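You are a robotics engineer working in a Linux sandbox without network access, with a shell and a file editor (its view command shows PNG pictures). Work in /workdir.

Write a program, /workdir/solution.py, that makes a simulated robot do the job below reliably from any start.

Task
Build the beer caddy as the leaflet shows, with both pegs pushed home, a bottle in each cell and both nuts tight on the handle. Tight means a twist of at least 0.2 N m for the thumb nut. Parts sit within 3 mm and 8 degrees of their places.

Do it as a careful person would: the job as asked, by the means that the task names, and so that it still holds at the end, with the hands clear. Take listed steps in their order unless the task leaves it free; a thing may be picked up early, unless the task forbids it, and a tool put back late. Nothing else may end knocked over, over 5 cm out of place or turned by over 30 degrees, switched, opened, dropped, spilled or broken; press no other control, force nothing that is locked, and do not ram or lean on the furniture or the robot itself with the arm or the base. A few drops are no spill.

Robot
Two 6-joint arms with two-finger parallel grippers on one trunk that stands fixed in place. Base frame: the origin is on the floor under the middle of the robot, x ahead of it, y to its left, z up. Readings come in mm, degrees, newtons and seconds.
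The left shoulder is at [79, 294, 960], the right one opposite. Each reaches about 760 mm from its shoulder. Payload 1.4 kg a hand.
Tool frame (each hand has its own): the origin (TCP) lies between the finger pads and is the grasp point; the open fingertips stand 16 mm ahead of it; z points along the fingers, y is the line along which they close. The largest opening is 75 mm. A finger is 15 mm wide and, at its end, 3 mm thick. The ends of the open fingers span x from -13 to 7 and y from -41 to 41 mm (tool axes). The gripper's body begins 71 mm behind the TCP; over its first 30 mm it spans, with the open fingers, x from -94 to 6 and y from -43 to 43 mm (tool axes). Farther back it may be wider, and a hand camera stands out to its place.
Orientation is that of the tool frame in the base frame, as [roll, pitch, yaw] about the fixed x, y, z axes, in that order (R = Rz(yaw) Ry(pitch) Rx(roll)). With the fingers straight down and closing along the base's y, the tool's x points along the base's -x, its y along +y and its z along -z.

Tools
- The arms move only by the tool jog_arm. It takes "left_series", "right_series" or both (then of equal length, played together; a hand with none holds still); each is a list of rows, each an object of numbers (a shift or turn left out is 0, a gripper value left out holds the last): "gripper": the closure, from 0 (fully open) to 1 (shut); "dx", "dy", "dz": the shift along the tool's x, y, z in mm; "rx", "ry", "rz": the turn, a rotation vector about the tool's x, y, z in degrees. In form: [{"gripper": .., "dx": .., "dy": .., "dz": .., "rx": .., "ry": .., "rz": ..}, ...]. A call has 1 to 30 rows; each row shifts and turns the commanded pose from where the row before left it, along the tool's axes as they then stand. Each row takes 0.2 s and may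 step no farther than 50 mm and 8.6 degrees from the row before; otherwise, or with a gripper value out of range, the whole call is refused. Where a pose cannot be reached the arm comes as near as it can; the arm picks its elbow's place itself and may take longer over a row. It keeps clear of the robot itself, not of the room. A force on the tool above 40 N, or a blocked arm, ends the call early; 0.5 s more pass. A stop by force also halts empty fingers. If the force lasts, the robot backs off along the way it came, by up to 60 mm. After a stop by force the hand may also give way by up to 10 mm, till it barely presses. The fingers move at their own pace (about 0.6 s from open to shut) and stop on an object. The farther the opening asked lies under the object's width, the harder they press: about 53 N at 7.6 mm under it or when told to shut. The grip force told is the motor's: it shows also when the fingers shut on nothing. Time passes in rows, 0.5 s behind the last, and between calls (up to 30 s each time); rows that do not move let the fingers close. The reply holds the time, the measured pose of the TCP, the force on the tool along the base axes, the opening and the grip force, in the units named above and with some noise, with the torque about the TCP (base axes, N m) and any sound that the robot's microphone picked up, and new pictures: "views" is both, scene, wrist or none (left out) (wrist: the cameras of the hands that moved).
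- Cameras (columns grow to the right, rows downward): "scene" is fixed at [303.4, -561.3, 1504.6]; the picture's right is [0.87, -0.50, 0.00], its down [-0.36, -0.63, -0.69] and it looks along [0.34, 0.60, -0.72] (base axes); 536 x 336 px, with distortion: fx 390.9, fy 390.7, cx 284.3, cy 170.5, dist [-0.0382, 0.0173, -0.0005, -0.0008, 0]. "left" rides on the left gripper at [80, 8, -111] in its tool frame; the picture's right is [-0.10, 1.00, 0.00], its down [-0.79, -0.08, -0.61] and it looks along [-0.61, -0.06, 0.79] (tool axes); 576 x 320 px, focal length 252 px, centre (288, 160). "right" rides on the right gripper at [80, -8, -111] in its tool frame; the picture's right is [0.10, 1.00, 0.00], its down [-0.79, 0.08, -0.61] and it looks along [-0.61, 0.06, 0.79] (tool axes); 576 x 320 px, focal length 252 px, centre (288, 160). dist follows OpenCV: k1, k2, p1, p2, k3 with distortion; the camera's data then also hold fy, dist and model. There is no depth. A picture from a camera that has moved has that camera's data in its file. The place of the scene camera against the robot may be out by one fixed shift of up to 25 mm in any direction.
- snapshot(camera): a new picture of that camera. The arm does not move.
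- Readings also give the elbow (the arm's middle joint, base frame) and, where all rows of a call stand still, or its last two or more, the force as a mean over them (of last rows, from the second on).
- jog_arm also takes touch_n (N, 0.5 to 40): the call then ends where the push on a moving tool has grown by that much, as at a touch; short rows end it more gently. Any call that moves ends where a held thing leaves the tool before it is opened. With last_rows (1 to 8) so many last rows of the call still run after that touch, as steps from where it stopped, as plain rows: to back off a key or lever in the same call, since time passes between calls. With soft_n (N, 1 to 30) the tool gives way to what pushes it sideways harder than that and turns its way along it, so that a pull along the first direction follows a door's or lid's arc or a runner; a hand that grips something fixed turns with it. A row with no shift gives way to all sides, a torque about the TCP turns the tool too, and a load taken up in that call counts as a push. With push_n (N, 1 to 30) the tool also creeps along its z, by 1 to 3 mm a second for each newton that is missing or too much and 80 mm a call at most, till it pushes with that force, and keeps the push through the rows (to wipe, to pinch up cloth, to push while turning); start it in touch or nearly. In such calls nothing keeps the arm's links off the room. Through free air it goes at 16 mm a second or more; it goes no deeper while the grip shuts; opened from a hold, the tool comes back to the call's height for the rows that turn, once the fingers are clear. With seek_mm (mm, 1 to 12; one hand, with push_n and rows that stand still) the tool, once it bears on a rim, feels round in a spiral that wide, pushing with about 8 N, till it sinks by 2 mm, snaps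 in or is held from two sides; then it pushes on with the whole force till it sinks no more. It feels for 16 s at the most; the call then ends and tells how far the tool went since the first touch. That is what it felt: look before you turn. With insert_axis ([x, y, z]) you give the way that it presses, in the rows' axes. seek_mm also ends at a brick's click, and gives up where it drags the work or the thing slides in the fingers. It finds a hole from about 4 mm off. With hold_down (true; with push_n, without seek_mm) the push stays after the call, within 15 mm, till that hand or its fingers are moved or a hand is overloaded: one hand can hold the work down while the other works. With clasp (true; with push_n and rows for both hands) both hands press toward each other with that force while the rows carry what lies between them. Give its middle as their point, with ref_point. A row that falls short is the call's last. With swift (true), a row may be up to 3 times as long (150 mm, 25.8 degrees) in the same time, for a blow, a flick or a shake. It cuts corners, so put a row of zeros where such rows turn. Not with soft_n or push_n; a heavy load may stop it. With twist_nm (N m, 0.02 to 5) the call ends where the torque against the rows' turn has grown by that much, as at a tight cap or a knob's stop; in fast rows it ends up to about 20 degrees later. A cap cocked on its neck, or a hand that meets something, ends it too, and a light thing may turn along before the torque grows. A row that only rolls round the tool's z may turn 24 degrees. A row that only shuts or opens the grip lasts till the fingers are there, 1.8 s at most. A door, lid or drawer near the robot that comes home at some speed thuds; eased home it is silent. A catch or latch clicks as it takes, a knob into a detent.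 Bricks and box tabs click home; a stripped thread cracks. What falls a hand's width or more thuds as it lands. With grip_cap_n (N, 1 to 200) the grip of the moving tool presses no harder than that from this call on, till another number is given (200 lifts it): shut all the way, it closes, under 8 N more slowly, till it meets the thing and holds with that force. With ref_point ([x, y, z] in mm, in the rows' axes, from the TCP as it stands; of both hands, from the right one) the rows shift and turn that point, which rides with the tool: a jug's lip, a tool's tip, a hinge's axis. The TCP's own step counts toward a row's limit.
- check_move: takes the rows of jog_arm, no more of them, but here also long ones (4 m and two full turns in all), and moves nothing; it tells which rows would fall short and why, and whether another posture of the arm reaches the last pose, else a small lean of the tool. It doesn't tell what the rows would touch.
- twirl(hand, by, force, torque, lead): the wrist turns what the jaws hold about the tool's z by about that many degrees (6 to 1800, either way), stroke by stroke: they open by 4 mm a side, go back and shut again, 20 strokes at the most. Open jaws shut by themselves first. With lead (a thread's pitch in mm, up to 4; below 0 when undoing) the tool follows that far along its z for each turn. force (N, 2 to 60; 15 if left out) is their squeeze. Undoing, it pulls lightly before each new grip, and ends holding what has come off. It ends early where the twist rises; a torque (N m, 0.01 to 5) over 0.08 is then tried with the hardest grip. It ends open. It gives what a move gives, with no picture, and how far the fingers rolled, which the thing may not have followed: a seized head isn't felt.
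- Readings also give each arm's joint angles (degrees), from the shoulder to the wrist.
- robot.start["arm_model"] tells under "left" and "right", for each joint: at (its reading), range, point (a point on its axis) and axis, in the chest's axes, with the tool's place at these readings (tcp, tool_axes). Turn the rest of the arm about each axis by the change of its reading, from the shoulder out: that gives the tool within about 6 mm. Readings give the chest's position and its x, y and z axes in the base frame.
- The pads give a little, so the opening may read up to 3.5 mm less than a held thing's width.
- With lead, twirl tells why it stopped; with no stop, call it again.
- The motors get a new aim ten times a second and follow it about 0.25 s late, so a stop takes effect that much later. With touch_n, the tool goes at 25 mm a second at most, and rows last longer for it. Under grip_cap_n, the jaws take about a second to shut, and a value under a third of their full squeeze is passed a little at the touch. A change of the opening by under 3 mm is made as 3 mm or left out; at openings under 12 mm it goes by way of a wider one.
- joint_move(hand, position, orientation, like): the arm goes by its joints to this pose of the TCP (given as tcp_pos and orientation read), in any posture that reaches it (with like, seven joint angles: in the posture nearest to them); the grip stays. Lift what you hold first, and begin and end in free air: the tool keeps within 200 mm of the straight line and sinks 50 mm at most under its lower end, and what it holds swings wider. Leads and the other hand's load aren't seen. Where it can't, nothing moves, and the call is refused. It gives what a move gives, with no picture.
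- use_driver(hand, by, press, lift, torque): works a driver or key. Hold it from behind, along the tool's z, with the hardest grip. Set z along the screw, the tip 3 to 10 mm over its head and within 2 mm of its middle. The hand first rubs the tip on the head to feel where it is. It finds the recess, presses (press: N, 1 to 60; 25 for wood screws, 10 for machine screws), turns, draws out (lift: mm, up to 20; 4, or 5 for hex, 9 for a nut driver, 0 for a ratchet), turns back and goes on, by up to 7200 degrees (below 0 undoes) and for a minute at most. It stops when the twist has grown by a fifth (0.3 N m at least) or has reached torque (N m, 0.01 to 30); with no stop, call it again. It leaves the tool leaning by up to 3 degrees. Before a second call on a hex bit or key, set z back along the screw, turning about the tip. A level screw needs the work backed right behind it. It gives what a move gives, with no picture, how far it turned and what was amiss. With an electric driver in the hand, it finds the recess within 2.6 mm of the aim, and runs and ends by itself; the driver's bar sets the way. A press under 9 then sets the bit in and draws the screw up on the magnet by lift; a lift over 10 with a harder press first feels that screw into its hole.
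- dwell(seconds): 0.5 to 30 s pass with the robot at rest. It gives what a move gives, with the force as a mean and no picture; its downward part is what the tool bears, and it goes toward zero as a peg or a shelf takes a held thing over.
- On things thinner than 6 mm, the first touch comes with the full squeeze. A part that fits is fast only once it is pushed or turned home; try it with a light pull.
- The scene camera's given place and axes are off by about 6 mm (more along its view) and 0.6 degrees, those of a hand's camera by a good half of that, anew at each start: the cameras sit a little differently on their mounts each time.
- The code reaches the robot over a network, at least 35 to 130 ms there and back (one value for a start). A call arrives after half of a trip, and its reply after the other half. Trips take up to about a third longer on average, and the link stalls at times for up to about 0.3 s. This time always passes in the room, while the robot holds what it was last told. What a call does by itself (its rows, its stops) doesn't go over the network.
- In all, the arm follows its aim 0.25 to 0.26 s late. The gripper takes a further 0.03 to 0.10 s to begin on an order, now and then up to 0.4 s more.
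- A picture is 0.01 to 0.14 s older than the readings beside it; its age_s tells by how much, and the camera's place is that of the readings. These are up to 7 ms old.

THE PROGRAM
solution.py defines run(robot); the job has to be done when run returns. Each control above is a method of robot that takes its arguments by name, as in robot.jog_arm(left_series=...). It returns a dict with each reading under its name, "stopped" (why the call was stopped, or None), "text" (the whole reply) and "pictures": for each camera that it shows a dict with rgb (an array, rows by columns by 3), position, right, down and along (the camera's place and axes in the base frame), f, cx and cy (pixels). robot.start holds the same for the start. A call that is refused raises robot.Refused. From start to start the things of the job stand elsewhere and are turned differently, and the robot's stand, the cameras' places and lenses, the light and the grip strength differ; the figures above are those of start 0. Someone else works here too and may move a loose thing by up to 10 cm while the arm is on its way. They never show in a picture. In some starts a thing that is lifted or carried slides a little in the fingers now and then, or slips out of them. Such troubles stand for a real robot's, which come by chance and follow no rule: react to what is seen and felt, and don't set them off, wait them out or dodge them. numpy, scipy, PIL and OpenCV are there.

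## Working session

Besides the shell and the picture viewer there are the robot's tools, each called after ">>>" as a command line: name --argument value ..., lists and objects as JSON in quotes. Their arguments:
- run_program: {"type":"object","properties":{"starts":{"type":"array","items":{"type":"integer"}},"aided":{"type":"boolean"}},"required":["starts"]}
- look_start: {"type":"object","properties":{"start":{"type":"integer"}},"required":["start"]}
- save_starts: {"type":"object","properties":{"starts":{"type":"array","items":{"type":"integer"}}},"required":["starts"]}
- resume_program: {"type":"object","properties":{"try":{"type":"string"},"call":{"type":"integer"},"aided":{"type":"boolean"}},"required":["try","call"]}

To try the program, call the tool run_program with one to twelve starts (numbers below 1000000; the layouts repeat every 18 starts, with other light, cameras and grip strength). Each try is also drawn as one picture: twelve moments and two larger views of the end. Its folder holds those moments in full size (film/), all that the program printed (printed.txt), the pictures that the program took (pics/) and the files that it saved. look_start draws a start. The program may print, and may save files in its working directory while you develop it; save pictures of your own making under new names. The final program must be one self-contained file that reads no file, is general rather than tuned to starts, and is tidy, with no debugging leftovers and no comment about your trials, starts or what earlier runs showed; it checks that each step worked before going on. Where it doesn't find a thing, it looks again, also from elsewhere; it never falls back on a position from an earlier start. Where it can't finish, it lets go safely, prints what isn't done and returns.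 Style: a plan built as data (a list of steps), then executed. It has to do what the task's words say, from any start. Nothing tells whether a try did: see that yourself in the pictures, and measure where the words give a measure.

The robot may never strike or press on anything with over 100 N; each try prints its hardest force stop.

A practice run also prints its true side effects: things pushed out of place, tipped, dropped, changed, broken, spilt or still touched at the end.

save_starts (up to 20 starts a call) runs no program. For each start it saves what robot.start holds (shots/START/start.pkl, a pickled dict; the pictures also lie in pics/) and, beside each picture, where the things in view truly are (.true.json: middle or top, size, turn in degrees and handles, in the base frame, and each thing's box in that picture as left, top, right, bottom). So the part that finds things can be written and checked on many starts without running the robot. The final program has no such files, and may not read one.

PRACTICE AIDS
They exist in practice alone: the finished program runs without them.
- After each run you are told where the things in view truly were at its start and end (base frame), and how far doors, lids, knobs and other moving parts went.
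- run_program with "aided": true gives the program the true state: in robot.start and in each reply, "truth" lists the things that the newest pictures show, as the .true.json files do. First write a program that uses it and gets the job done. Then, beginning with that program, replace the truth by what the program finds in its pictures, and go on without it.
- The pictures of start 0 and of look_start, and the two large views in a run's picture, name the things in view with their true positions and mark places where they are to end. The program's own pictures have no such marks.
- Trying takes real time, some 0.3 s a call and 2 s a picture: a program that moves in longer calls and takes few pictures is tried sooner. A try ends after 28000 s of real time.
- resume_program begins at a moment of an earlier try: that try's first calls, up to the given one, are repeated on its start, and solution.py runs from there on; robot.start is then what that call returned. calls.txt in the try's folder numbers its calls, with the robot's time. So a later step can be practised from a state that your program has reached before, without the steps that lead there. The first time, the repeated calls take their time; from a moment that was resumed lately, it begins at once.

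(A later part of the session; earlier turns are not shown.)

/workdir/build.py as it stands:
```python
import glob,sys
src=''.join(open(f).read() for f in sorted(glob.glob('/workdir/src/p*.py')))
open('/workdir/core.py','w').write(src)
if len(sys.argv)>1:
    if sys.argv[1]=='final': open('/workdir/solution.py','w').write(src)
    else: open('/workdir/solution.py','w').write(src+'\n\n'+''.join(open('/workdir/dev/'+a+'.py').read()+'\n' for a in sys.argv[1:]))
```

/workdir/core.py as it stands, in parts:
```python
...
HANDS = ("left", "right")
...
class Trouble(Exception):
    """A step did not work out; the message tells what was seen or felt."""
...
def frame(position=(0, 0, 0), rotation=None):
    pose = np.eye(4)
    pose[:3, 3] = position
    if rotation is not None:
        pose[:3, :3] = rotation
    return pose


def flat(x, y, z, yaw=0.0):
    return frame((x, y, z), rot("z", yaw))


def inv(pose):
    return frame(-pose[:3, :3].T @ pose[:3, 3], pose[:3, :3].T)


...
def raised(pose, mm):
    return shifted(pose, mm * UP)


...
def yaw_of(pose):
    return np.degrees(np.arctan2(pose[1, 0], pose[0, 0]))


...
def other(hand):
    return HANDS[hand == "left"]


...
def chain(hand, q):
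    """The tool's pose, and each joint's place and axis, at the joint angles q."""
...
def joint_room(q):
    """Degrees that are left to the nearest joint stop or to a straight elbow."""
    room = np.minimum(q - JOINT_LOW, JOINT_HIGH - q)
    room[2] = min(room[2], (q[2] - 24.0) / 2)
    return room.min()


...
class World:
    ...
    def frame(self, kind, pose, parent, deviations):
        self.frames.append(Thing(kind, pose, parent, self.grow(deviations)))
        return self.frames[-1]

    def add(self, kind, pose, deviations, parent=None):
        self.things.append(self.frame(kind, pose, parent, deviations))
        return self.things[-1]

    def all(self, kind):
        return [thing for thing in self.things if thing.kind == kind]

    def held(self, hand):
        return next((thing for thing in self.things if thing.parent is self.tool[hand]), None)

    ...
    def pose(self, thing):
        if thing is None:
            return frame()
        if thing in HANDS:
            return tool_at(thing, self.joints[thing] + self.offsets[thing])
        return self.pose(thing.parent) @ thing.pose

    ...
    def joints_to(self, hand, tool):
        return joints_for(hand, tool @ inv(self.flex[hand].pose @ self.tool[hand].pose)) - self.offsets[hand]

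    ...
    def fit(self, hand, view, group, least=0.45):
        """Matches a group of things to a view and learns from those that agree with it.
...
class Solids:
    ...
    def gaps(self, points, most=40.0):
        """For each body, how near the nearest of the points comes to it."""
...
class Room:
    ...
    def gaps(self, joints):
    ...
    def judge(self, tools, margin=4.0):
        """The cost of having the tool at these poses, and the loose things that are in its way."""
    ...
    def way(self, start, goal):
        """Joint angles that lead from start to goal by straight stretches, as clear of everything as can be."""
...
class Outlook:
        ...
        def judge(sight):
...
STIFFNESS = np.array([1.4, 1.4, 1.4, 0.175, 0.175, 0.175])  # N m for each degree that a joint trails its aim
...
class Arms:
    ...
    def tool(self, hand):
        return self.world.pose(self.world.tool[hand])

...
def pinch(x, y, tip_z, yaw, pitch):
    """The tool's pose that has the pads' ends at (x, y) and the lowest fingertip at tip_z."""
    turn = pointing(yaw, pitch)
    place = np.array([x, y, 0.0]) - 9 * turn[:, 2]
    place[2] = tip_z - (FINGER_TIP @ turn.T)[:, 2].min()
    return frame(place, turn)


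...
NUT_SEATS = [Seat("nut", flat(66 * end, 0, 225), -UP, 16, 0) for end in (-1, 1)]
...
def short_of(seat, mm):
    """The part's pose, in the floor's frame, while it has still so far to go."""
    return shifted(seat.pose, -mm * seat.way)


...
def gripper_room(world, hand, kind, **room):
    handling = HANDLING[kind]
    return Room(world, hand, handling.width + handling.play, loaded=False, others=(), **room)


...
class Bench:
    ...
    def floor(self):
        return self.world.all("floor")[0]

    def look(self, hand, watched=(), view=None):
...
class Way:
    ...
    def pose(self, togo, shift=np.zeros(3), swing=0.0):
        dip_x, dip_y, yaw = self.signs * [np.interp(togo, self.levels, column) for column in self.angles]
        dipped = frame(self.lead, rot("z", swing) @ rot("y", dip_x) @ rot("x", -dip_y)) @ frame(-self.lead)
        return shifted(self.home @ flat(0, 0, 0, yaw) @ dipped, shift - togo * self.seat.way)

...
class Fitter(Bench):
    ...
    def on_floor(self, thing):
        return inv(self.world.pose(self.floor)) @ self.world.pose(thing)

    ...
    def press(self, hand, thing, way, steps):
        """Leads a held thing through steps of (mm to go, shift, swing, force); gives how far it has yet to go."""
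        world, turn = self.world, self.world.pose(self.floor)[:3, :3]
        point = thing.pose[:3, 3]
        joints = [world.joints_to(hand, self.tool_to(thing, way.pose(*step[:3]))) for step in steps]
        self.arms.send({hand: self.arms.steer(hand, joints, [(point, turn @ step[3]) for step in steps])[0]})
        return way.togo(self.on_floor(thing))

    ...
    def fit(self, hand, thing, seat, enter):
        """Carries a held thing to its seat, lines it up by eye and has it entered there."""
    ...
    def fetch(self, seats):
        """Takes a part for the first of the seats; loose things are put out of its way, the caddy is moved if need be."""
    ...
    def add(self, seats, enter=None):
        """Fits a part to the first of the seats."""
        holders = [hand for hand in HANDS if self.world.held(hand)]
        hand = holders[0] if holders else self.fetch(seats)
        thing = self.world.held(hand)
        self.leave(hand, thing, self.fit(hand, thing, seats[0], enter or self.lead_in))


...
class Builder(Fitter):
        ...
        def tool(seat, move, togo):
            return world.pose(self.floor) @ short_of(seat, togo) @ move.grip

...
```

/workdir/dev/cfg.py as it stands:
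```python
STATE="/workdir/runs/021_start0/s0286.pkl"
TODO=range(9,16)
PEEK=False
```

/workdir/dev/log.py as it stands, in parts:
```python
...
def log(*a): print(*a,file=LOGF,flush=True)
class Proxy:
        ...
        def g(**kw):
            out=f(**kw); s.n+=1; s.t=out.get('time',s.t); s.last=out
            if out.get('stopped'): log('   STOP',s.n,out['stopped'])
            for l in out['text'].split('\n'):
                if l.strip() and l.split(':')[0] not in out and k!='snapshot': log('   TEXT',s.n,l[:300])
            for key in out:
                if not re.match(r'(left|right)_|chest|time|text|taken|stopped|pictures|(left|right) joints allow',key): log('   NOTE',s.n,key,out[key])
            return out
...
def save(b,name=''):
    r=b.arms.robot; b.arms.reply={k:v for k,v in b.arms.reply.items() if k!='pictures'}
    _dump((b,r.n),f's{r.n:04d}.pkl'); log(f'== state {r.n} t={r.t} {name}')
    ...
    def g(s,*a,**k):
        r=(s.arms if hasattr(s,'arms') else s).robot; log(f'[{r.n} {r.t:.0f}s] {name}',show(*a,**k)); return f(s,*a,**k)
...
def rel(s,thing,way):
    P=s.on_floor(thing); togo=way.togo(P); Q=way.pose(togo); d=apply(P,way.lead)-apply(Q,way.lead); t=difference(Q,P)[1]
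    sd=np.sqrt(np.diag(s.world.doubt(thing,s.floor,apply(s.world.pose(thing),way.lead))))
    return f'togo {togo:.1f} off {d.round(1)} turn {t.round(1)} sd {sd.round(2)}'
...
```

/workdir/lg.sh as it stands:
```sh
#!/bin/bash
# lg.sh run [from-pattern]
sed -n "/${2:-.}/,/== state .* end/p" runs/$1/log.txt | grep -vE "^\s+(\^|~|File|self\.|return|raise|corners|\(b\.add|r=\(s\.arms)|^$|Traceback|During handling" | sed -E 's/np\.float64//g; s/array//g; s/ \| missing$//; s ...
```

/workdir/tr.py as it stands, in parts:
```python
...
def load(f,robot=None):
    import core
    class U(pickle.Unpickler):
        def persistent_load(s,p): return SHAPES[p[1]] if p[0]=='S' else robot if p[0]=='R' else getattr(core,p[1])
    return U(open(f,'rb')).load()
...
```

View /workdir/runs/022_start0/film.png

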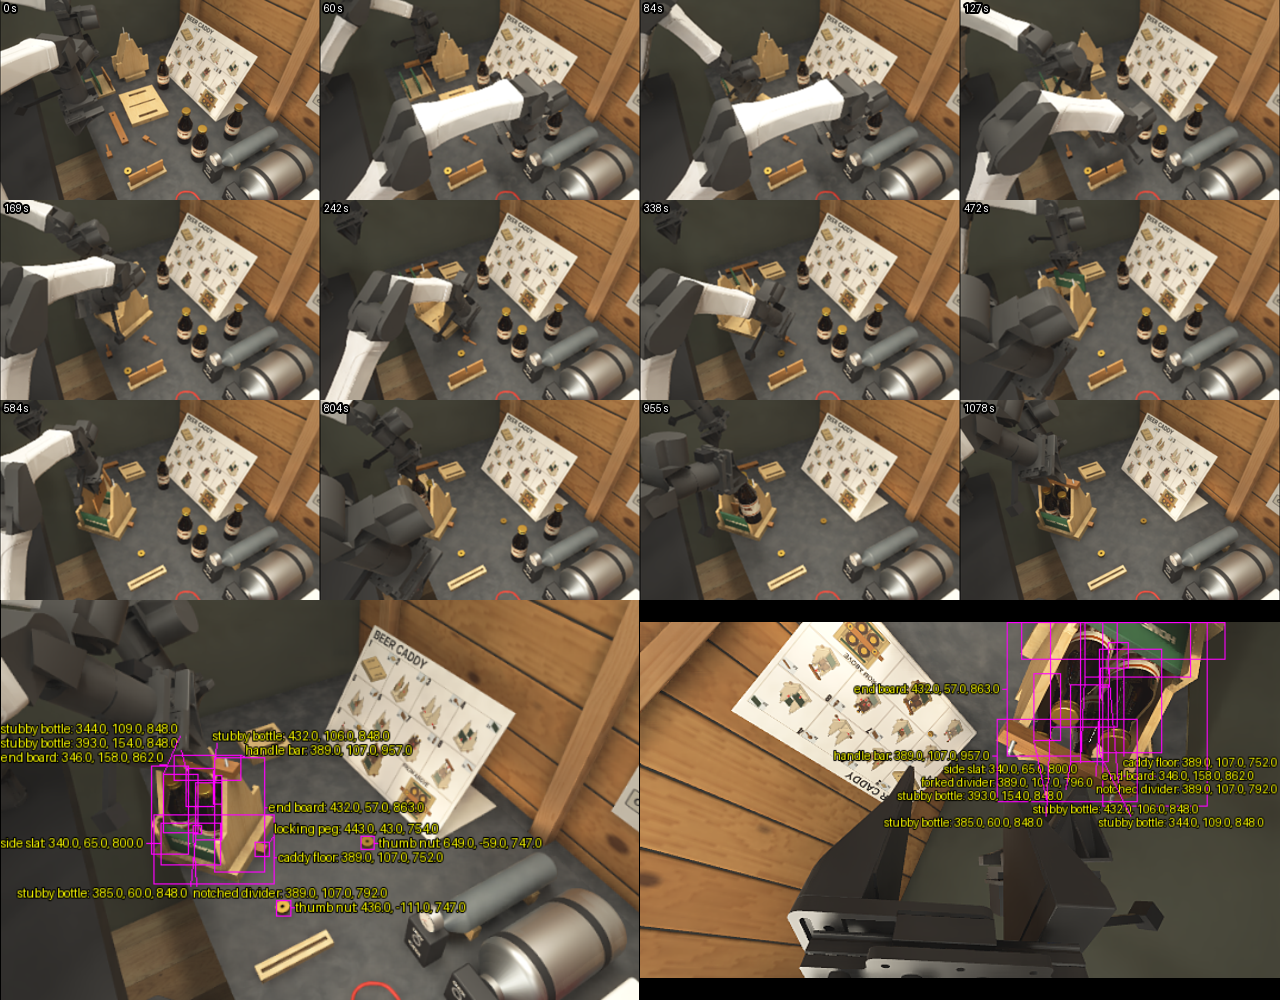

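```bash
cd /workdir && W=130 ./lg.sh 022_start0 | grep -v "look" | sed -n '1,/== state .* end/p'
```

```text
[286 558s] grasp ('right', 'notched divider', ([ 425., -213., 744.]), (1.6))
[286 558s] rest left
 move 287 left rows 14 err [ 4.6 0.6 -0.3] [ 0.4 -1.2 0.2] F [1. 0.5 1.3] w 23.9
[297 576s] fit ('right', 'notched divider')
 before watch togo 99.3 off [-1.2 -0.5 0. ] turn [0. 0.3 0.2] sd [2.14 2.8 2.31 1.68 1.16 0.27]
 after watch togo 97.1 off [-1.3 1.4 0. ] turn [0. 0.6 0. ] sd [0.24 0.34 0.37 0.17 0.13 0.09]
 lead_in [-1 -1 1] togo 83.7 off [ 0.9 -0.2 0. ] turn [-0.1 -0. 0. ] sd [0.4 0.42 0.42 0.13 0.11 0.1 ]
 press 308 rows 4 goal 79.7 f 0.5 -> togo 80.0 off [-1.6 -1.2 0. ] turn [-0.1 -0. -0.1] F [-0.8 0.6 -0.5]
 press 309 rows 5 goal 72.0 f 0.5 -> togo 73.3 off [1.4 0.3 0. ] turn [ 0.1 -0.1 -2.3] F [ 0.7 0.8 -0.9]
 press 310 rows 8 goal 57.3 f 0.5 -> togo 54.7 off [-2.7 -1. 0. ] turn [-0. 0.5 -0. ] F [ 1.2 1.8 -0.4]
 press 311 rows 9 goal 34.7 f 0.5 -> togo 33.4 off [-1. -0.9 0. ] turn [-0.1 0.6 0.1] F [1.3 1.1 0.4]
 press 312 rows 9 goal 13.4 f 0.5 -> togo 11.7 off [-0.9 -1.4 0. ] turn [-0.3 0.4 0. ] F [0.2 0.7 1. ]
 press 313 rows 5 goal 4.0 f 0.5 -> togo 7.7 off [ 1.4 -1. 0. ] turn [ 0.1 2.4 -0.4] F [-1.7 -1.7 1.4]
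 press 314 rows 5 goal 0.0 f 0.5 -> togo -0.0 off [ 2.6 -0.5 0. ] turn [-0.3 -0.7 0.1] F [-0.9 -1.8 -0.3]
[314 606s] leave ('right', 'notched divider')
 left at togo -0.4 off [-0.3 -0. 0. ] turn [ 0. -0.2 0.4] sd [0.31 0.32 0.48 0.34 0.36 0.16]
== state 318 t=609.9 step 9
[318 610s] grasp ('left', 'forked divider', ([483., 313., 744.]), (1.8))
[318 610s] rest right
[328 629s] fit ('left', 'forked divider')
 before watch togo 99.4 off [2.1 0.2 0. ] turn [-0.1 -0.3 0.7] sd [2.33 1.32 2.71 0.34 2.04 0.38]
 after watch togo 98.5 off [4.4 0.2 0. ] turn [-0.2 -0.5 1.5] sd [0.15 0.16 0.12 0.12 0.11 0.11]
 lead_in [1 1 1] togo 65.2 off [ 1.1 0. -0. ] turn [ 0.2 -0.2 0.2] sd [0.37 0.5 0.33 0.18 0.19 0.2 ]
 press 341 rows 4 goal 61.2 f 0.5 -> togo 60.2 off [0.6 0.8 0. ] turn [-0.1 -0.1 -0.5] F [0.1 0.9 1.1]
 press 342 rows 5 goal 52.2 f 0.5 -> togo 51.8 off [ 0.6 -0.3 0. ] turn [ 0.1 -0.1 0.3] F [-0.1 -0.6 -0.2]
 press 343 rows 8 goal 35.8 f 0.5 -> togo 35.8 off [0.3 1.2 0. ] turn [ 0. -0.2 -0.4] F [ 1.2 -1.1 0. ]
 press 344 rows 5 goal 28.0 f 0.5 -> togo 30.7 off [ 0. -0.1 0. ] turn [0.1 0.2 0.3] F [ 0.1 -0.6 0.1]
 press 345 rows 5 goal 23.0 f 0.5 -> togo 23.2 off [-0.1 0.5 0. ] turn [-0.1 0. -0.2] F [-0.3 0. 0.6]
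[345 666s] leave ('left', 'forked divider')
 left at togo 0.1 off [-0.1 -0.1 0. ] turn [-5.3 -0.2 -0. ] sd [0.43 0.41 0.46 0.52 0.55 0.3 ]
== state 349 t=669.9 step 10
[349 670s] grasp ('left', 'bottle', ([701., 162., 740.]), (1.8))
 move 355 left rows 1 err [ 2.2 -0.6 2.7] [ 0.1 -0.6 -0.3] F [-0.4 0.6 -0.5] w 49.9
 move 358 left rows 6 err [-3.8 1. -8.9] [ 0.3 1.4 -0. ] F [ 0.2 0.9 -5.6] w 28.4
[359 686s] fit ('left', 'bottle')
 before watch togo 91.1 off [0.8 2.6 0. ] turn [ 0.6 -0.4 0.3] sd [1.85 6.08 2.2 2.06 0.45 0.47]
 after watch togo 91.4 off [3. 4.8 0. ] turn [ 1.2 -0.2 0.2] sd [0.35 0.23 0.13 0.1 0.12 0.4 ]
 move 365 left rows 4 err [-2. 0.4 -3. ] [ 0.5 0.6 -0.2] F [-0.1 -0.3 -4.3] w 28.4
 lead_in [1 1 1] togo 73.3 off [2. 1.2 0. ] turn [ 0.2 -0.3 0. ] sd [0.51 0.41 0.35 0.1 0.13 0.41]
 press 372 rows 4 goal 69.3 f 0.5 -> togo 69.2 off [0.9 0.1 0. ] turn [ 0.1 -0.3 0.1] F [ 0.1 -0.8 -3.2]
 press 373 rows 5 goal 61.2 f 0.5 -> togo 61.5 off [ 1.8 -1.2 0. ] turn [-0.2 -0.3 0.1] F [ 0.7 0.1 -2.9]
 press 374 rows 8 goal 45.5 f 0.5 -> togo 43.5 off [ 2.2 -2.9 0. ] turn [-0.4 -0.3 -0. ] F [ 0.3 -0.6 -2.9]
 press 375 rows 9 goal 23.5 f 0.5 -> togo 22.3 off [1.2 0.3 0. ] turn [-0.1 -0.4 0.1] F [-0.2 0.5 -3.9]
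 press 376 rows 9 goal 2.3 f 0.5 -> togo 2.0 off [ 1.1 -2.1 0. ] turn [-0.1 -0.1 0.1] F [ 0. -0.4 -3.2]
 press 377 rows 3 goal 0.0 f 0.5 -> togo -0.3 off [0.2 0.1 0. ] turn [-0.1 0. -0.1] F [ 0.1 0.7 -1.1]
[377 719s] leave ('left', 'bottle')
 left at togo 0.3 off [ 0.2 -0.1 0. ] turn [0.4 0.3 0. ] sd [0.29 0.21 0.11 0.1 0.12 0.3 ]
== state 381 t=722.2 step 11
[381 722s] grasp ('right', 'bottle', ([ 620., -141., 740.]), (2.3))
 move 382 right rows 22 err [-3.2 -2.1 -1.3] [-0.5 0.2 -0.2] F [ 0. -0.1 0.6] w 49.9
 move 389 right rows 6 err [-4.5 -1.8 -9.7] [-0.4 1.5 -0. ] F [-0.1 0.1 -5.7] w 28.3
[390 741s] set_down (([578., 109., 740.]), 68)
[390 741s] rest left
 move 393 right rows 22 err [ -2.1 -3.4 -10. ] [-0.8 1.5 -0.3] F [-2.8 -1.7 -5.1] w 28.3
 move 395 right rows 2 err [ 0.6 -2.2 -6.8] [-0.5 0.7 -0.3] F [ 0.2 -0.6 -4.6] w 28.3
[399 757s] grasp ('left', 'bottle', ([578., 110., 740.]), (1.7))
[399 757s] rest right
 move 400 right rows 20 err [1.2 2.5 3.5] [ 0.1 -0.7 0.2] F [ 0.4 -0.2 1.8] w 50.3
 move 404 left rows 4 err [ 2.5 -0.9 2.7] [-0.1 -0.6 -0.1] F [-0.2 1.3 -0.8] w 50.4
 move 409 left rows 6 err [ -2.9 2.1 -11.5] [0.4 1.2 0.2] F [-1.5 0.5 -5.2] w 28.4
[410 776s] fit ('left', 'bottle')
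 move 412 left rows 49 err [-1.7 1.5 -2.7] [0.3 0.5 0.1] F [ 1.6 -1.2 -4.2] w 28.4
 before watch togo 90.0 off [2.9 0. 0. ] turn [ 0.1 -0.4 0.2] sd [5.85 2.74 2.11 0.75 1.9 0.51]
 after watch togo 90.6 off [3.3 0.4 0. ] turn [ 0.3 -0.8 -0.1] sd [0.47 0.35 0.34 0.12 0.2 0.41]
 lead_in [1 1 1] togo 74.7 off [-0.5 -0.7 0. ] turn [-0.1 0. 0. ] sd [0.48 0.45 0.38 0.11 0.14 0.41]
 press 421 rows 4 goal 70.7 f 0.5 -> togo 68.9 off [1.3 2. 0. ] turn [ 0.4 -0.2 -0.1] F [ 1.5 0. -3.6]
 press 422 rows 5 goal 60.9 f 0.5 -> togo 58.5 off [2.6 1.8 0. ] turn [ 0.7 -1.3 -0. ] F [ 1.4 -0.3 -3.3]
 press 423 rows 8 goal 42.5 f 0.5 -> togo 41.0 off [2.3 1.7 0. ] turn [ 0.3 -0.5 -0.1] F [ 1.1 -0.3 -3.3]
 press 424 rows 9 goal 21.0 f 0.5 -> togo 19.1 off [3.1 0.6 0. ] turn [ 0.3 -0.5 0.3] F [-1. 0.8 -2.9]
 press 425 rows 9 goal 0.0 f 0.5 -> togo -0.1 off [1.8 0.5 0. ] turn [ 0.1 -0.3 -0.3] F [0.1 0.1 0.7]
[425 806s] leave ('left', 'bottle')
 left at togo -0.2 off [ 0.1 -0. 0. ] turn [0.4 0.1 0. ] sd [0.27 0.3 0.23 0.12 0.15 0.3 ]
== state 429 t=809.1 step 12
[429 809s] grasp ('right', 'bottle', ([ 621., -231., 740.]), (1.4))
 move 438 right rows 6 err [-3.6 0. -7.1] [-0.1 1.1 0.1] F [-0.4 0. -6. ] w 28.3
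[439 824s] fit ('right', 'bottle')
[439 824s] rest left
 move 440 left rows 12 err [5.7 0.6 2.7] [ 0.4 -1.7 0.2] F [1.3 0.8 1.9] w 50.4
 move 443 right rows 55 err [ 1.2 2.7 -4. ] [-0.5 0.9 0. ] F [ 1. 2.6 -3.2] w 28.4
 before watch togo 88.3 off [-0.1 1.7 0. ] turn [ 0.8 -0.1 0.1] sd [6.18 1.7 2.08 0.35 2.02 0.49]
 after watch togo 85.9 off [-0.1 3.6 0. ] turn [0.9 0.6 0.5] sd [0.23 0.29 0.14 0.1 0.14 0.4 ]
 move 449 right rows 4 err [-0.6 3. -1.9] [-0.2 0.7 0.4] F [ 1.1 2.3 -2.4] w 28.4
 lead_in [-1 1 1] togo 73.0 off [-0.1 -1.1 0. ] turn [-0. -0.2 -0.1] sd [0.45 0.52 0.41 0.13 0.13 0.4 ]
 press 454 rows 4 goal 69.0 f 0.5 -> togo 69.6 off [-0. 1. 0.] turn [0.3 0.1 0.1] F [ 0.7 1.2 -3.2]
 press 455 rows 5 goal 61.6 f 0.5 -> togo 57.8 off [-0.7 1. 0. ] turn [-0.7 0.9 -0.4] F [-0.3 0.3 -3. ]
 press 456 rows 8 goal 41.8 f 0.5 -> togo 40.9 off [-1.2 1.5 0. ] turn [ 0.5 0.1 -0.2] F [-0.5 1. -3.2]
 press 457 rows 9 goal 20.9 f 0.5 -> togo 20.1 off [0.1 1.8 0. ] turn [0.4 0.2 0.3] F [ 0.6 0. -3.8]
 press 458 rows 9 goal 0.1 f 0.5 -> togo 2.1 off [-0.7 1.6 0. ] turn [ 0.1 -0.1 -0.3] F [ 0.3 -0.6 -3.3]
 press 459 rows 3 goal 0.0 f 0.5 -> togo 1.8 off [0.5 1.8 0. ] turn [ 0.2 -0. 0.3] F [-0.3 -0.2 -2.9]
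 press 460 rows 22 goal 0.0 f 1.3 -> togo 2.0 off [-0.9 1. 0. ] turn [ 0.3 -0.1 -0. ] F [-0.1 2.3 -2.4]
 press 461 rows 22 goal 0.0 f 1.6 -> togo 2.2 off [2.8 0. 0. ] turn [-0. -0.4 -0.1] F [ 2. 3.4 -2.3]
 press 462 rows 22 goal 0.2 f 1.9 -> togo 1.8 off [0.9 0.2 0. ] turn [-0.1 -0.2 -0.3] F [ 1.1 2.3 -1.2]
 press 463 rows 22 goal 0.0 f 2.2 -> togo 1.6 off [ 0.5 -1.2 0. ] turn [-0.1 0.1 0.1] F [ 0.4 1.4 -2.2]
 press 464 rows 22 goal 0.0 f 2.5 -> togo 2.1 off [ 4.8 -4.6 0. ] turn [-0.6 -0.7 -0.1] F [ 1.7 2.5 -1.2]
 before watch togo 92.4 off [ 0.3 -0.6 0. ] turn [-0.1 -0.3 -0. ] sd [6.14 1.6 1.93 0.3 2.01 0.66]
 after watch togo 91.4 off [-0.2 0.7 0. ] turn [ 0.4 -0.5 0.1] sd [0.24 0.29 0.14 0.1 0.12 0.39]
 lead_in [-1 1 1] togo 73.9 off [-0.5 -0.2 0. ] turn [-0. -0.1 -0. ] sd [0.35 0.5 0.34 0.13 0.11 0.4 ]
 press 474 rows 4 goal 69.9 f 0.5 -> togo 71.7 off [0.8 0.4 0. ] turn [-0. -0.2 -0.3] F [-0.5 0.1 -3.3]
 press 475 rows 5 goal 63.7 f 0.5 -> togo 64.0 off [-1.4 0.7 0. ] turn [ 0.2 0. -0.1] F [ 1.4 1.7 -2.6]
 press 476 rows 8 goal 48.0 f 0.5 -> togo 47.8 off [-0.7 1.2 0. ] turn [ 0.2 0.1 -0.4] F [-0.7 1.2 -3.3]
 press 477 rows 9 goal 27.8 f 0.5 -> togo 28.3 off [-0.3 1.2 0. ] turn [ 0.2 0.1 -0.1] F [ 0.8 1.1 -2.8]
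 press 478 rows 9 goal 8.3 f 0.5 -> togo 9.1 off [-0.4 1.4 0. ] turn [ 0.1 0.1 -0.1] F [-0.5 0.8 -3.2]
 press 479 rows 6 goal 0.0 f 0.5 -> togo 1.5 off [-1.7 1.3 0. ] turn [ 0.2 0.1 -0.2] F [ 0.3 0.5 -3.1]
[479 927s] leave ('right', 'bottle')
 left at togo 0.2 off [0.1 0.4 0. ] turn [-0.5 -0.8 -0. ] sd [0.26 0.3 0.13 0.11 0.12 0.3 ]
== state 483 t=930.4 step 13
[483 930s] grasp ('right', 'bottle', ([ 783., -219., 740.]), (2.1))
 move 484 right rows 20 err [-3. -4.2 7.1] [-0.3 -0.8 -0.9] F [-0.4 -0.5 0.2] w 50.3
 move 486 right rows 6 err [-3.5 -4.2 3.1] [-0.3 -0.5 -0.4] F [-2.7 -0.3 0.4] w 50.3
 move 488 right rows 6 err [-2.6 -0.1 2.6] [-0.1 -0.5 -0.1] F [-2.6 -0.4 0.9] w 50.3
 move 489 right rows 2 err [-2. -3. 2.5] [-0. -0.1 -0.5] F [-2.6 -0.3 0.6] w 50.3
 move 492 right rows 6 err [-4.7 -3. -8.9] [-0.2 1.7 -0.1] F [-0.1 0.3 -5.1] w 28.2
[493 947s] fit ('right', 'bottle')
 move 496 right rows 62 err [-2.7 -2.5 -4.3] [-0.9 0.7 -0.5] F [-0.9 -1.2 -4.2] w 28.2
 before watch togo 88.0 off [-2.4 5.5 0. ] turn [ 1.1 0.7 -0.5] sd [3.85 5.07 2.07 1.71 1.25 0.48]
 after watch togo 85.2 off [-2.2 6.7 0. ] turn [ 0.5 0.7 -0.8] sd [0.27 0.32 0.18 0.13 0.11 0.38]
 lead_in [-1 1 1] togo 72.6 off [-0.4 2. 0. ] turn [0.4 0.1 0. ] sd [0.37 0.4 0.3 0.11 0.1 0.37]
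 press 507 rows 4 goal 68.6 f 0.5 -> togo 66.3 off [-1.3 2.1 0. ] turn [0.6 0.3 0. ] F [ 0.8 0.6 -2.7]
 press 508 rows 5 goal 60.0 f 0.5 -> togo 57.0 off [0.4 3.4 0. ] turn [-0.6 -0.2 0.2] F [-0.9 -1.2 -4. ]
 press 509 rows 8 goal 41.0 f 0.5 -> togo 37.7 off [-1.5 3.4 0. ] turn [ 0.7 0.2 -0.1] F [-0.1 0.3 -3. ]
 press 510 rows 9 goal 17.7 f 0.5 -> togo 14.8 off [-0.9 3.8 0. ] turn [0.5 0.1 0.2] F [ 0.2 0.1 -2.3]
 press 511 rows 7 goal 0.0 f 0.5 -> togo 0.9 off [0.4 3. 0. ] turn [ 0.5 -0.1 -0.1] F [ 0.2 -0.2 -2.8]
[511 986s] leave ('right', 'bottle')
 move 513 right rows 3 err [2. 0.9 6.2] [ 1.2 -0.9 -0.1] F [-0.1 2.1 0. ] w 50.2
 left at togo -0.3 off [-0. 0.3 0. ] turn [-0.2 -0.4 0. ] sd [0.26 0.28 0.14 0.12 0.11 0.3 ]
== state 515 t=988.8 step 14
[515 989s] grasp ('left', 'handle', ([499., 445., 740.]), (1.7))
[523 1000s] fit ('left', 'handle')
[523 1000s] rest right
 move 524 right rows 19 err [4.7 0. 1.6] [-0. -1.7 -0. ] F [ 1.1 0.6 -0.2] w 50.2
 before watch togo 52.0 off [ 1.2 -0.3 0. ] turn [ 0.3 0.1 -0.1] sd [1.65 1.82 2.92 1.58 1.32 0.26]
 move 528 right rows 17 err [4.4 5.2 1.8] [ 0.8 -0.5 -0. ] F [ 0.6 -0.9 0.8] w 50.2
 after watch togo 52.0 off [ 2.9 -1.1 0. ] turn [ 0.2 -0.3 -0.1] sd [0.27 0.28 0.21 0.21 0.25 0.1 ]
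 lead_in [-1 1 1] togo 34.1 off [ 0.5 -0.1 0. ] turn [0.1 0.1 0.1] sd [0.28 0.4 0.26 0.2 0.22 0.12]
 press 534 rows 4 goal 30.1 f 0.5 -> togo 28.3 off [-1.2 -0.6 0. ] turn [-0.2 0.2 0. ] F [ 0.2 -0.8 1.8]
 press 535 rows 5 goal 20.3 f 0.5 -> togo 27.0 off [-3.4 -1.1 0. ] turn [-0.3 0.6 -0.1] F [-1.4 0.9 3.4]
 press 536 rows 22 goal 25.0 f 1.3 -> togo 27.1 off [-2.7 -1.3 0. ] turn [-0.2 0.5 -0.2] F [ 1.8 -1.1 2.1]
 press 537 rows 22 goal 25.1 f 1.6 -> togo 27.0 off [-2.6 -1.2 0. ] turn [-0.1 0.5 -0.1] F [ 0.4 -0.7 1.8]
 press 538 rows 22 goal 25.0 f 1.9 -> togo 26.5 off [-4. -1.7 0. ] turn [-0.2 1. -0.5] F [1.5 0.4 1.9]
 press 539 rows 22 goal 24.5 f 2.2 -> togo 26.9 off [-4. -0.6 0. ] turn [-0.1 0.6 -0.2] F [ 1. -0.6 2.8]
 press 540 rows 22 goal 24.9 f 2.5 -> togo 26.9 off [-2.2 -1.8 0. ] turn [-0.3 0.4 -0.1] F [1.2 0.4 3.4]
 before watch togo 50.8 off [ 0.3 -0.3 0. ] turn [ 0.1 0.1 -0.2] sd [1.54 1.71 2.75 1.56 1.3 0.52]
 move 543 right rows 15 err [3. 2.9 1.3] [ 0.5 -0.4 -0. ] F [-0.3 -0.5 -1.2] w 50.2
 after watch togo 50.4 off [-0.2 -0. 0. ] turn [ 0.1 0.9 -0.1] sd [0.27 0.29 0.2 0.18 0.21 0.12]
 lead_in [-1 1 1] togo 33.6 off [-1.4 -1.2 0. ] turn [0. 0.3 0.1] sd [0.35 0.42 0.31 0.18 0.2 0.13]
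 press 552 rows 4 goal 29.6 f 0.5 -> togo 30.1 off [ 0.9 -0.1 0. ] turn [-0. -0.3 0. ] F [ 1.8 -0.2 0.4]
 press 553 rows 5 goal 22.1 f 0.5 -> togo 20.3 off [ 0.6 -0.6 0. ] turn [0.3 0.1 0. ] F [ 1.3 -0.2 0.2]
 press 554 rows 8 goal 4.3 f 0.5 -> togo 2.8 off [0.2 0.2 0. ] turn [ 0.4 -0.4 -0.1] F [ 0.4 -0.1 0.7]
 press 555 rows 3 goal 0.0 f 0.5 -> togo 0.8 off [-1.2 -0.5 0. ] turn [ 0. 0.1 -0.1] F [ 1.3 -0.1 1.2]
[555 1075s] leave ('left', 'handle')
 left at togo 0.5 off [-0.3 0. 0. ] turn [0.1 0.4 0.1] sd [0.19 0.2 0.23 0.32 0.38 0.11]
== state 559 t=1077.5 step 15
== state 559 t=1077.5 end
```

```bash
cd /workdir && export OMP_NUM_THREADS=1; cat tr.py | head -40; cat > m7.py <<'E'
from mock import *
b,n=load('runs/022_start0/s0559.pkl'); w=b.world; floor=b.floor
for x,y in ((None,None),(350,-5),(480,90),(480,-10)):
  if x: floor.pose=flat(x,y,740,126)
  print('site',w.pose(floor)[:2,3].round())
  for seat in NUT_SEATS:
    for hand in HANDS:
      room=gripper_room(w,hand,'nut')
      for pitch in (0,5,10,15,25,35,43):
        grip=pinch(0,0,3,0,pitch); s=''
        for a in range(-180,181,10):
            Ts=[frame((w.pose(floor)@short_of(seat,t))[:3,3])@flat(0,0,0,a)@grip for t in (0,16)]
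            s+='.' if min(joint_room(w.joints_to(hand,T)) for T in Ts)<3 else 'x' if room.judge(Ts,2)[0]==np.inf else 'o'
        if s.count('o')>8: print(round(seat.pose[0,3]),hand[0],'%2d'%pitch,s,s.count('o'))
E
python m7.py
```

```text
from core import *
import json,glob,pickle
np.set_printoptions(precision=2,suppress=True,linewidth=200)
NAME={'caddy floor':'floor','locking peg':'peg','side slat':'slat','handle bar':'handle','stubby bottle':'bottle','thumb nut':'nut'}
def truth(s):
    out={}
    for f in glob.glob(f'/workdir/shots/{s%18}/pics/*.true.json'):
        for t in json.load(open(f))['things']: out[(t['name'],tuple(t['centre']))]=t
    res=[]
    for t in out.values():
        n=NAME.get(t['name'],t['name']); c=np.array(t['centre'],float); z=t['foot_top_z'][0]
        res.append((n,flat(c[0],c[1],z if n!='peg' else 749,t['yaw'])))
        if n=='forked divider': res+=[('slat rack',flat(c[0]-52,c[1],740)),('board rack',flat(c[0]+131,c[1]+20,740))]
        if n=='notched divider': res.append(('divider stand',flat(c[0],c[1],740)))
    return res
def draw(w,hand,view,s=1.5,only=None):
    things,bodies=w.bodies(hand)
    E=Edges(view,w.pose(w.camera[hand]),bodies,[i for i,t in enumerate(things) if only is None or t in only])
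    im=cv2.resize(view.rgb[:,:,::-1].copy(),None,fx=s,fy=s,interpolation=cv2.INTER_CUBIC)
    if len(E.pixel):
        E.measure(3); ch=np.arange(len(E.pixel)); wt=E.nearest(ch,ch*0.,0.9)[1]
        for p,x in zip(E.pixel,wt):
            cv2.circle(im,tuple(np.round(((p+0.5)*s-0.5)*8).astype(int)),7,(0,0,255) if x<0.3 else (0,255,0),-1,cv2.LINE_AA,3)
    return np.ascontiguousarray(im[::-1,::-1])
def sheet(ims,cols,out):
    ims=list(ims)
    while len(ims)%cols: ims.append(ims[0]*0)
    cv2.imwrite(out,np.vstack([np.hstack(ims[j:j+cols]) for j in range(0,len(ims),cols)]))
def align(w,tr):
    A=frame()
    for lim in(70,70,40,20,10):
        pr=[]
        for t in w.things:
            P=A@w.pose(t); c=[(norm(T[:3,3]-P[:3,3]),i) for i,(n,T) in enumerate(tr) if n==t.kind]
            if c and min(c)[0]<lim: pr.append((w.pose(t)[:2,3],tr[min(c)[1]][1][:2,3]))
        if len(pr)<2: break
        a,b=np.array(pr).transpose(1,0,2); da,db=a-a.mean(0),b-b.mean(0)
        ang=np.degrees(np.arctan2((da[:,0]*db[:,1]-da[:,1]*db[:,0]).sum(),(da*db).sum()))
        A=flat(*b.mean(0),0,ang)@flat(*-a.mean(0),0)
    return A
site [404. 100.]
-66 l 35 ........xoooooooooxxxx............... 9
-66 l 43 ........xoooooooooxxxx............... 9
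66 l  5 ........oooooooooooooooo............. 16
66 l 10 .......ooooooooooooooooo............. 17
66 l 15 .......ooooooooooooooooo............. 17
66 l 25 ........oooooooooooooooo............. 16
66 l 35 ........oooooooooooooooo............. 16
66 l 43 ........oooooooooooooooo............. 16
66 r 43 ...................oooooooooo........ 10
site [350.  -5.]
-66 l 43 .......xxoooooooooxxx................ 9
66 l  5 ........ooooooooooo.................. 11
66 l 10 ......oooooooooooooooo............... 16
66 l 15 ......oooooooooooooooo............... 16
66 l 25 ......oooooooooooooooo............... 16
66 l 35 ......oooooooooooooooo............... 16
66 l 43 ......oooooooooooooooo............... 16
66 r 15 ...................oooooooooo........ 10
66 r 25 .................oooooooooooooo...... 14
66 r 35 .................oooooooooooooo...... 14
66 r 43 ................ooooooooooooooo...... 15
site [480.  90.]
66 l 15 ..........oooooooooooo............... 12
66 l 25 .........oooooooooooooo.............. 14
66 l 35 .........ooooooooooooooo............. 15
66 l 43 .........ooooooooooooooo............. 15
site [480. -10.]
66 l 25 .........oooooooooooo................ 12
66 l 35 ........oooooooooooooo............... 14
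66 l 43 ........oooooooooooooo............... 14
66 r 35 .................ooooooooooo......... 11
66 r 43 ................ooooooooooooo........ 13
```

```bash
cd /workdir && export OMP_NUM_THREADS=1; cat > m7.py <<'E'
from mock import *
b,n=load('runs/022_start0/s0559.pkl'); w=b.world; floor=b.floor
seat=NUT_SEATS[0]
for hand in HANDS:
      room=gripper_room(w,hand,'nut'); names=[t.kind for t in room.things]+['border','bench','trunk']
      for pitch in (10,15,25,35,43):
        grip=pinch(0,0,3,0,pitch); s=''; why=set()
        for a in range(-180,181,10):
            Ts=[frame((w.pose(floor)@short_of(seat,t))[:3,3])@flat(0,0,0,a)@grip for t in (0,16)]
            s+='.' if min(joint_room(w.joints_to(hand,T)) for T in Ts)<3 else 'x' if room.judge(Ts,2)[0]==np.inf else 'o'
            if s[-1]=='x': g=room.gaps(w.joints_to(hand,Ts[0])); why.add((names[g.argmin()],round(g.min())))
        print(round(seat.pose[0,3]),hand[0],'%2d'%pitch,s,s.count('o'),why)
E
python m7.py
```

```text
-66 l 10 ..................................... 0 set()
-66 l 15 ..................................... 0 set()
-66 l 25 .........ooooooooxxxx................ 8 {('handle', 2)}
-66 l 35 ........xoooooooooxxxx............... 9 {('handle', 2)}
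-66 l 43 ........xoooooooooxxxx............... 9 {('handle', 2)}
-66 r 10 ..................................... 0 set()
-66 r 15 ..................................... 0 set()
-66 r 25 ..................................... 0 set()
-66 r 35 ..................xxxxxxxxxo......... 1 {('handle', 2)}
-66 r 43 .................oxxxxxxxxxoo........ 3 {('handle', 2)}
```

```bash
cd /workdir && export OMP_NUM_THREADS=1; cat > dev/e7.py <<'E'
def arc_of(world,hand,pose,grip,handle):
    room=gripper_room(world,hand,'nut',ignore=handle)
    turns=np.arange(-180,181,5)
    ok=np.array([room.judge([raised(pose,z)@flat(0,0,0,a)@grip for z in (0,-16)])[0]<np.inf for a in turns])
    i=j=36
    while i>0 and ok[i-1]: i-=1
    while j<72 and ok[j+1]: j+=1
    return turns[i],turns[j]
def wrench(b,hand,aim):
    q=b.world.joints[hand]; tool,places,axes=chain(hand,q)
    tau=(aim-b.arms.sag[hand]-q)*STIFFNESS
    J=np.c_[np.cross(axes,tool[:3,3]-places)/1000,axes]
    return np.linalg.solve(J,tau)
def exper(b,hand,thing,way):
    w=b.world; A=b.arms; st=np.zeros(3)
    b.press(hand,thing,way,[(l,st,0,2*way.seat.way) for l in (17,16,15,14,14)])
    b.look(other(hand),[thing]); log('seen',rel(b,thing,way)); save(b,'touch')
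    lo,hi=arc_of(w,hand,w.pose(b.floor)@way.pose(16),inv(thing.pose),w.all('handle')); log('arc',lo,hi)
    togo=way.togo(b.on_floor(thing))
    def turn(a0,a1,f):
        tg=way.togo(b.on_floor(thing))
        b.press(hand,thing,way,[(tg-1,st,a,f*way.seat.way) for a in list(np.linspace(a0,a1,int(abs(a1-a0)/7)+2)[1:])+[a1]])
        log('    T',np.array(A.reply[hand+'_ft_torque']),'wrench',wrench(b,hand,A.aim[hand]),'yaw',round(yaw_of(inv(way.home)@b.on_floor(thing)),1))
    turn(0,hi,2); b.look(other(hand),[thing]); log('seen',rel(b,thing,way))
    for a0,a1 in zip(np.linspace(hi,lo,4),np.linspace(hi,lo,4)[1:]): turn(a0,a1,2)
    b.look(other(hand),[thing]); log('seen',rel(b,thing,way))
    tg=way.togo(b.on_floor(thing))
    b.press(hand,thing,way,[(tg+1,st,lo,-4*way.seat.way)]*4); b.look(other(hand),[thing]); log('seen',rel(b,thing,way))
    b.press(hand,thing,way,[(tg,st,lo,0*way.seat.way)]*4)
    b.nut=(hand,thing,way,lo,hi); save(b,'first stroke')
    raise Trouble('end')
def nut1(b):
    seat=NUT_SEATS[1]; hand=b.fetch([seat]); thing=b.world.held(hand); save(b,'fetched')
    b.fit(hand,thing,seat,lambda *a:exper(b,*a))
E
printf 'STATE="/workdir/runs/022_start0/s0559.pkl"\nTODO=["nut1(b)"]\nPEEK=False\n' > dev/cfg.py; python build.py log cfg e7 e2
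```

```text
(no output)
```

>>> resume_program --try "022_start0" --call 559

```text
start 0: the program ran to its end; ended at 1142 s after 37 calls; force stops 0; side effects: cd nut1 is still touched; picture: runs/023_start0/film.png
truly, at the start (base frame, mm): caddy floor middle [545.0, 105.0, 752.0], turned -95.0 degrees; end board middle [595.0, 372.0, 862.0], turned -90.0 degrees; locking peg middle [488.0, -77.0, 749.0], turned -64.0 degrees; side slat middle [360.0, 320.0, 780.0], turned -90.0 degrees; end board middle [595.0, 308.0, 862.0], turned 90.0 degrees; locking peg middle [337.0, -39.0, 749.0], turned -96.0 degrees; side slat middle [412.0, 320.0, 780.0], turned -90.0 degrees; notched divider middle [415.0, -205.0, 780.0], turned 0.0 degrees; forked divider middle [464.0, 320.0, 776.0], turned -90.0 degrees; handle bar middle [408.0, 45.0, 748.0], turned -93.0 degrees; stubby bottle middle [608.0, -130.0, 824.0], turned -159.0 degrees; stubby bottle middle [684.0, 173.0, 824.0], turned 79.0 degrees; stubby bottle middle [772.0, -205.0, 824.0], turned -4.0 degrees; stubby bottle middle [610.0, -219.0, 824.0], turned -113.0 degrees; thumb nut middle [649.0, -59.0, 747.0], turned 141.0 degrees; thumb nut middle [367.0, -151.0, 747.0], turned -162.0 degrees
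truly, at the end (base frame, mm): caddy floor middle [388.0, 107.0, 752.0], turned 131.0 degrees; end board middle [432.0, 57.0, 863.0], turned 131.0 degrees; locking peg middle [444.0, 43.0, 754.0], turned -132.0 degrees; side slat middle [340.0, 65.0, 800.0], turned -49.0 degrees; end board middle [346.0, 158.0, 863.0], turned -49.0 degrees; side slat middle [437.0, 150.0, 800.0], turned -49.0 degrees; notched divider middle [388.0, 107.0, 792.0], turned 41.0 degrees; forked divider middle [389.0, 107.0, 796.0], turned 133.0 degrees; handle bar middle [389.0, 108.0, 957.0], turned -50.0 degrees; stubby bottle middle [392.0, 154.0, 848.0], turned -109.0 degrees; stubby bottle middle [432.0, 106.0, 848.0], turned 15.0 degrees; stubby bottle middle [344.0, 109.0, 848.0], turned 47.0 degrees; stubby bottle middle [385.0, 60.0, 848.0], turned -125.0 degrees; thumb nut middle [649.0, -59.0, 747.0], turned 141.0 degrees; thumb nut middle [346.0, 159.0, 978.0], turned -13.0 degrees
FAILED end
real 114 cpu 9 sim 1142
```

```bash
cd /workdir && W=170 ./lg.sh 023_start0 | grep -v "^ look" | sed -n '1,/== state .* end/p'; ls runs/023_start0/o*.jpg | tail -6; cat sh.py
```

```text
[559 1078s] grasp ('left', 'nut', ([ 448., -119., 740.]), (2.2))
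[559 1078s] rest right
 move 562 left rows 19 err [-2. 4.2 6.4] [-0. -0.3 0.2] F [-2.5 1.2 -0.6] w 44.1
 move 564 left rows 6 err [ 0.9 3. -2.6] [0.6 0.3 0.1] F [-2. 1.2 -0.5] w 44.1
== state 569 t=1094.8 fetched
[569 1095s] fit ('left', 'nut')
 before watch togo 39.5 off [-2.3 -1. 0. ] turn [0.3 0.7 0.1] sd [1.8 1.99 2.02 1.63 1.37 0.49]
 after watch togo 45.1 off [-0.5 0.4 0. ] turn [ 0.5 -0.3 -0.2] sd [0.23 0.25 0.17 0.56 0.48 0.44]
 press 586 rows 5 goal 14.0 f 2.0 -> togo 12.1 off [2.5 0.2 0. ] turn [ 0.3 -0.5 0.3] F [0.6 0.2 0.5]
seen togo 14.3 off [ 1.6 -0. 0. ] turn [ 0.3 -1.5 0.3] sd [0.69 0.76 0.85 0.94 0.79 0.46]
== state 587 t=1126.7 touch
arc -60 105
 press 588 rows 17 goal 13.3 f 2.0 -> togo 12.3 off [ 0.6 -2.8 0. ] turn [ -1.1 0.1 103.4] F [-0.3 1.4 0.3]
 T [ 0.03 -0.02 -0.27] wrench [ 2.33 -6.11 1.73 1.19 0.9 0.93] yaw 103.4
seen togo 8.1 off [ 0.1 -5. 0. ] turn [ -4.1 2.5 103.3] sd [1.69 1.7 0.88 0.83 0.65 0.52]
 press 590 rows 9 goal 7.1 f 2.0 -> togo 7.8 off [-3.5 -5.3 0. ] turn [-0.5 1. 50.4] F [ 1.2 -0.4 1.2]
 T [ 0.05 -0.15 0.03] wrench [-6.55 4.45 -4.42 -1.07 -1.59 -0.39] yaw 50.4
 press 591 rows 9 goal 6.8 f 2.0 -> togo 7.9 off [-5.4 -0.9 0. ] turn [-0. 1.2 -5.2] F [-1.5 -0.4 -0.4]
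 T [-0.07 -0.12 -0.01] wrench [ 4.15 0.17 1.19 0.33 1.26 -0.24] yaw -5.2
 press 592 rows 9 goal 6.9 f 2.0 -> togo 7.5 off [-3.1 4.1 0. ] turn [ 0.2 1.3 -59.9] F [-0.6 -0.1 0. ]
 T [-0.12 -0.02 0.06] wrench [12.69 -0.43 4.99 0.71 3.03 -0.97] yaw -59.9
seen togo 5.6 off [1. 0.5 0. ] turn [ -0.4 0.4 -60. ] sd [1.48 1.39 0.36 0.77 0.44 0.52]
 press 594 rows 4 goal 6.6 f 4.0 -> togo 6.6 off [-0.2 2. 0. ] turn [ -0.1 0.4 -60.2] F [-1.2 0.2 -5.2]
seen togo 6.5 off [0.2 1.8 0. ] turn [ -0.7 -0.7 -60.2] sd [1.39 1.29 0.32 0.63 0.4 0.52]
 press 596 rows 4 goal 5.6 f 0.0 -> togo 5.9 off [0.7 0. 0. ] turn [ -0.4 -0.2 -60.1] F [-1.4 -0.1 -0.7]
== state 596 t=1141.9 first stroke
 if isinstance(i,str): exec(i); continue
 b.fit(hand,thing,seat,lambda *a:exper(b,*a))
 done = enter(hand, thing, way)
 b.fit(hand,thing,seat,lambda *a:exper(b,*a))
<run_path>.Trouble: end
== state 596 t=1141.9 end
runs/023_start0/o0580.jpg
runs/023_start0/o0582.jpg
runs/023_start0/o0587.jpg
runs/023_start0/o0589.jpg
runs/023_start0/o0593.jpg
runs/023_start0/o0595.jpg
from tr import *
import sys
d=sys.argv[1]; ns=eval(sys.argv[2]); cols=int(sys.argv[3]) if len(sys.argv)>3 else 3
size={1:(864,480),2:(864,480),3:(576,320),4:(432,240)}[cols]
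ims=[]
for n in ns:
    im=cv2.resize(cv2.imread(f'runs/{d}/o{n:04d}.jpg'),size,interpolation=cv2.INTER_AREA); cv2.putText(im,str(n),(4,18),0,0.6,(0,255,255),2); ims.append(im)
sheet(ims,cols,'v/a.png')
```

```bash
cd /workdir && grep "look" runs/023_start0/log.txt | tail -12; python sh.py 023_start0 "[580,587,589,593]" 2
```

```text
   look 565 left 0.1s nut:0.70/29 | missing
   look 569 left 0.1s nut:0.61/32 | missing
   look 572 left 0.1s slat:0.46/9 slat:0.23/8 nut:0.66/30 | missing
   look 574 right 0.1s bottle:0.59/47 nut:0.66/10 | missing
   look 576 right 0.2s nut:0.66/11 | missing
   look 578 right 0.1s nut:0.60/17 | missing
   look 580 right 0.1s nut:0.63/15 | missing
   look 582 right 0.1s nut:0.59/14 | missing
   look 587 right 0.1s nut:0.67/10 | missing
   look 589 right 0.1s end bo:0.54/48 nut:0.80/13 | missing
   look 593 right 0.1s nut:0.62/12 | missing
   look 595 right 0.1s handle:0.58/100 nut:0.65/13 | missing
```

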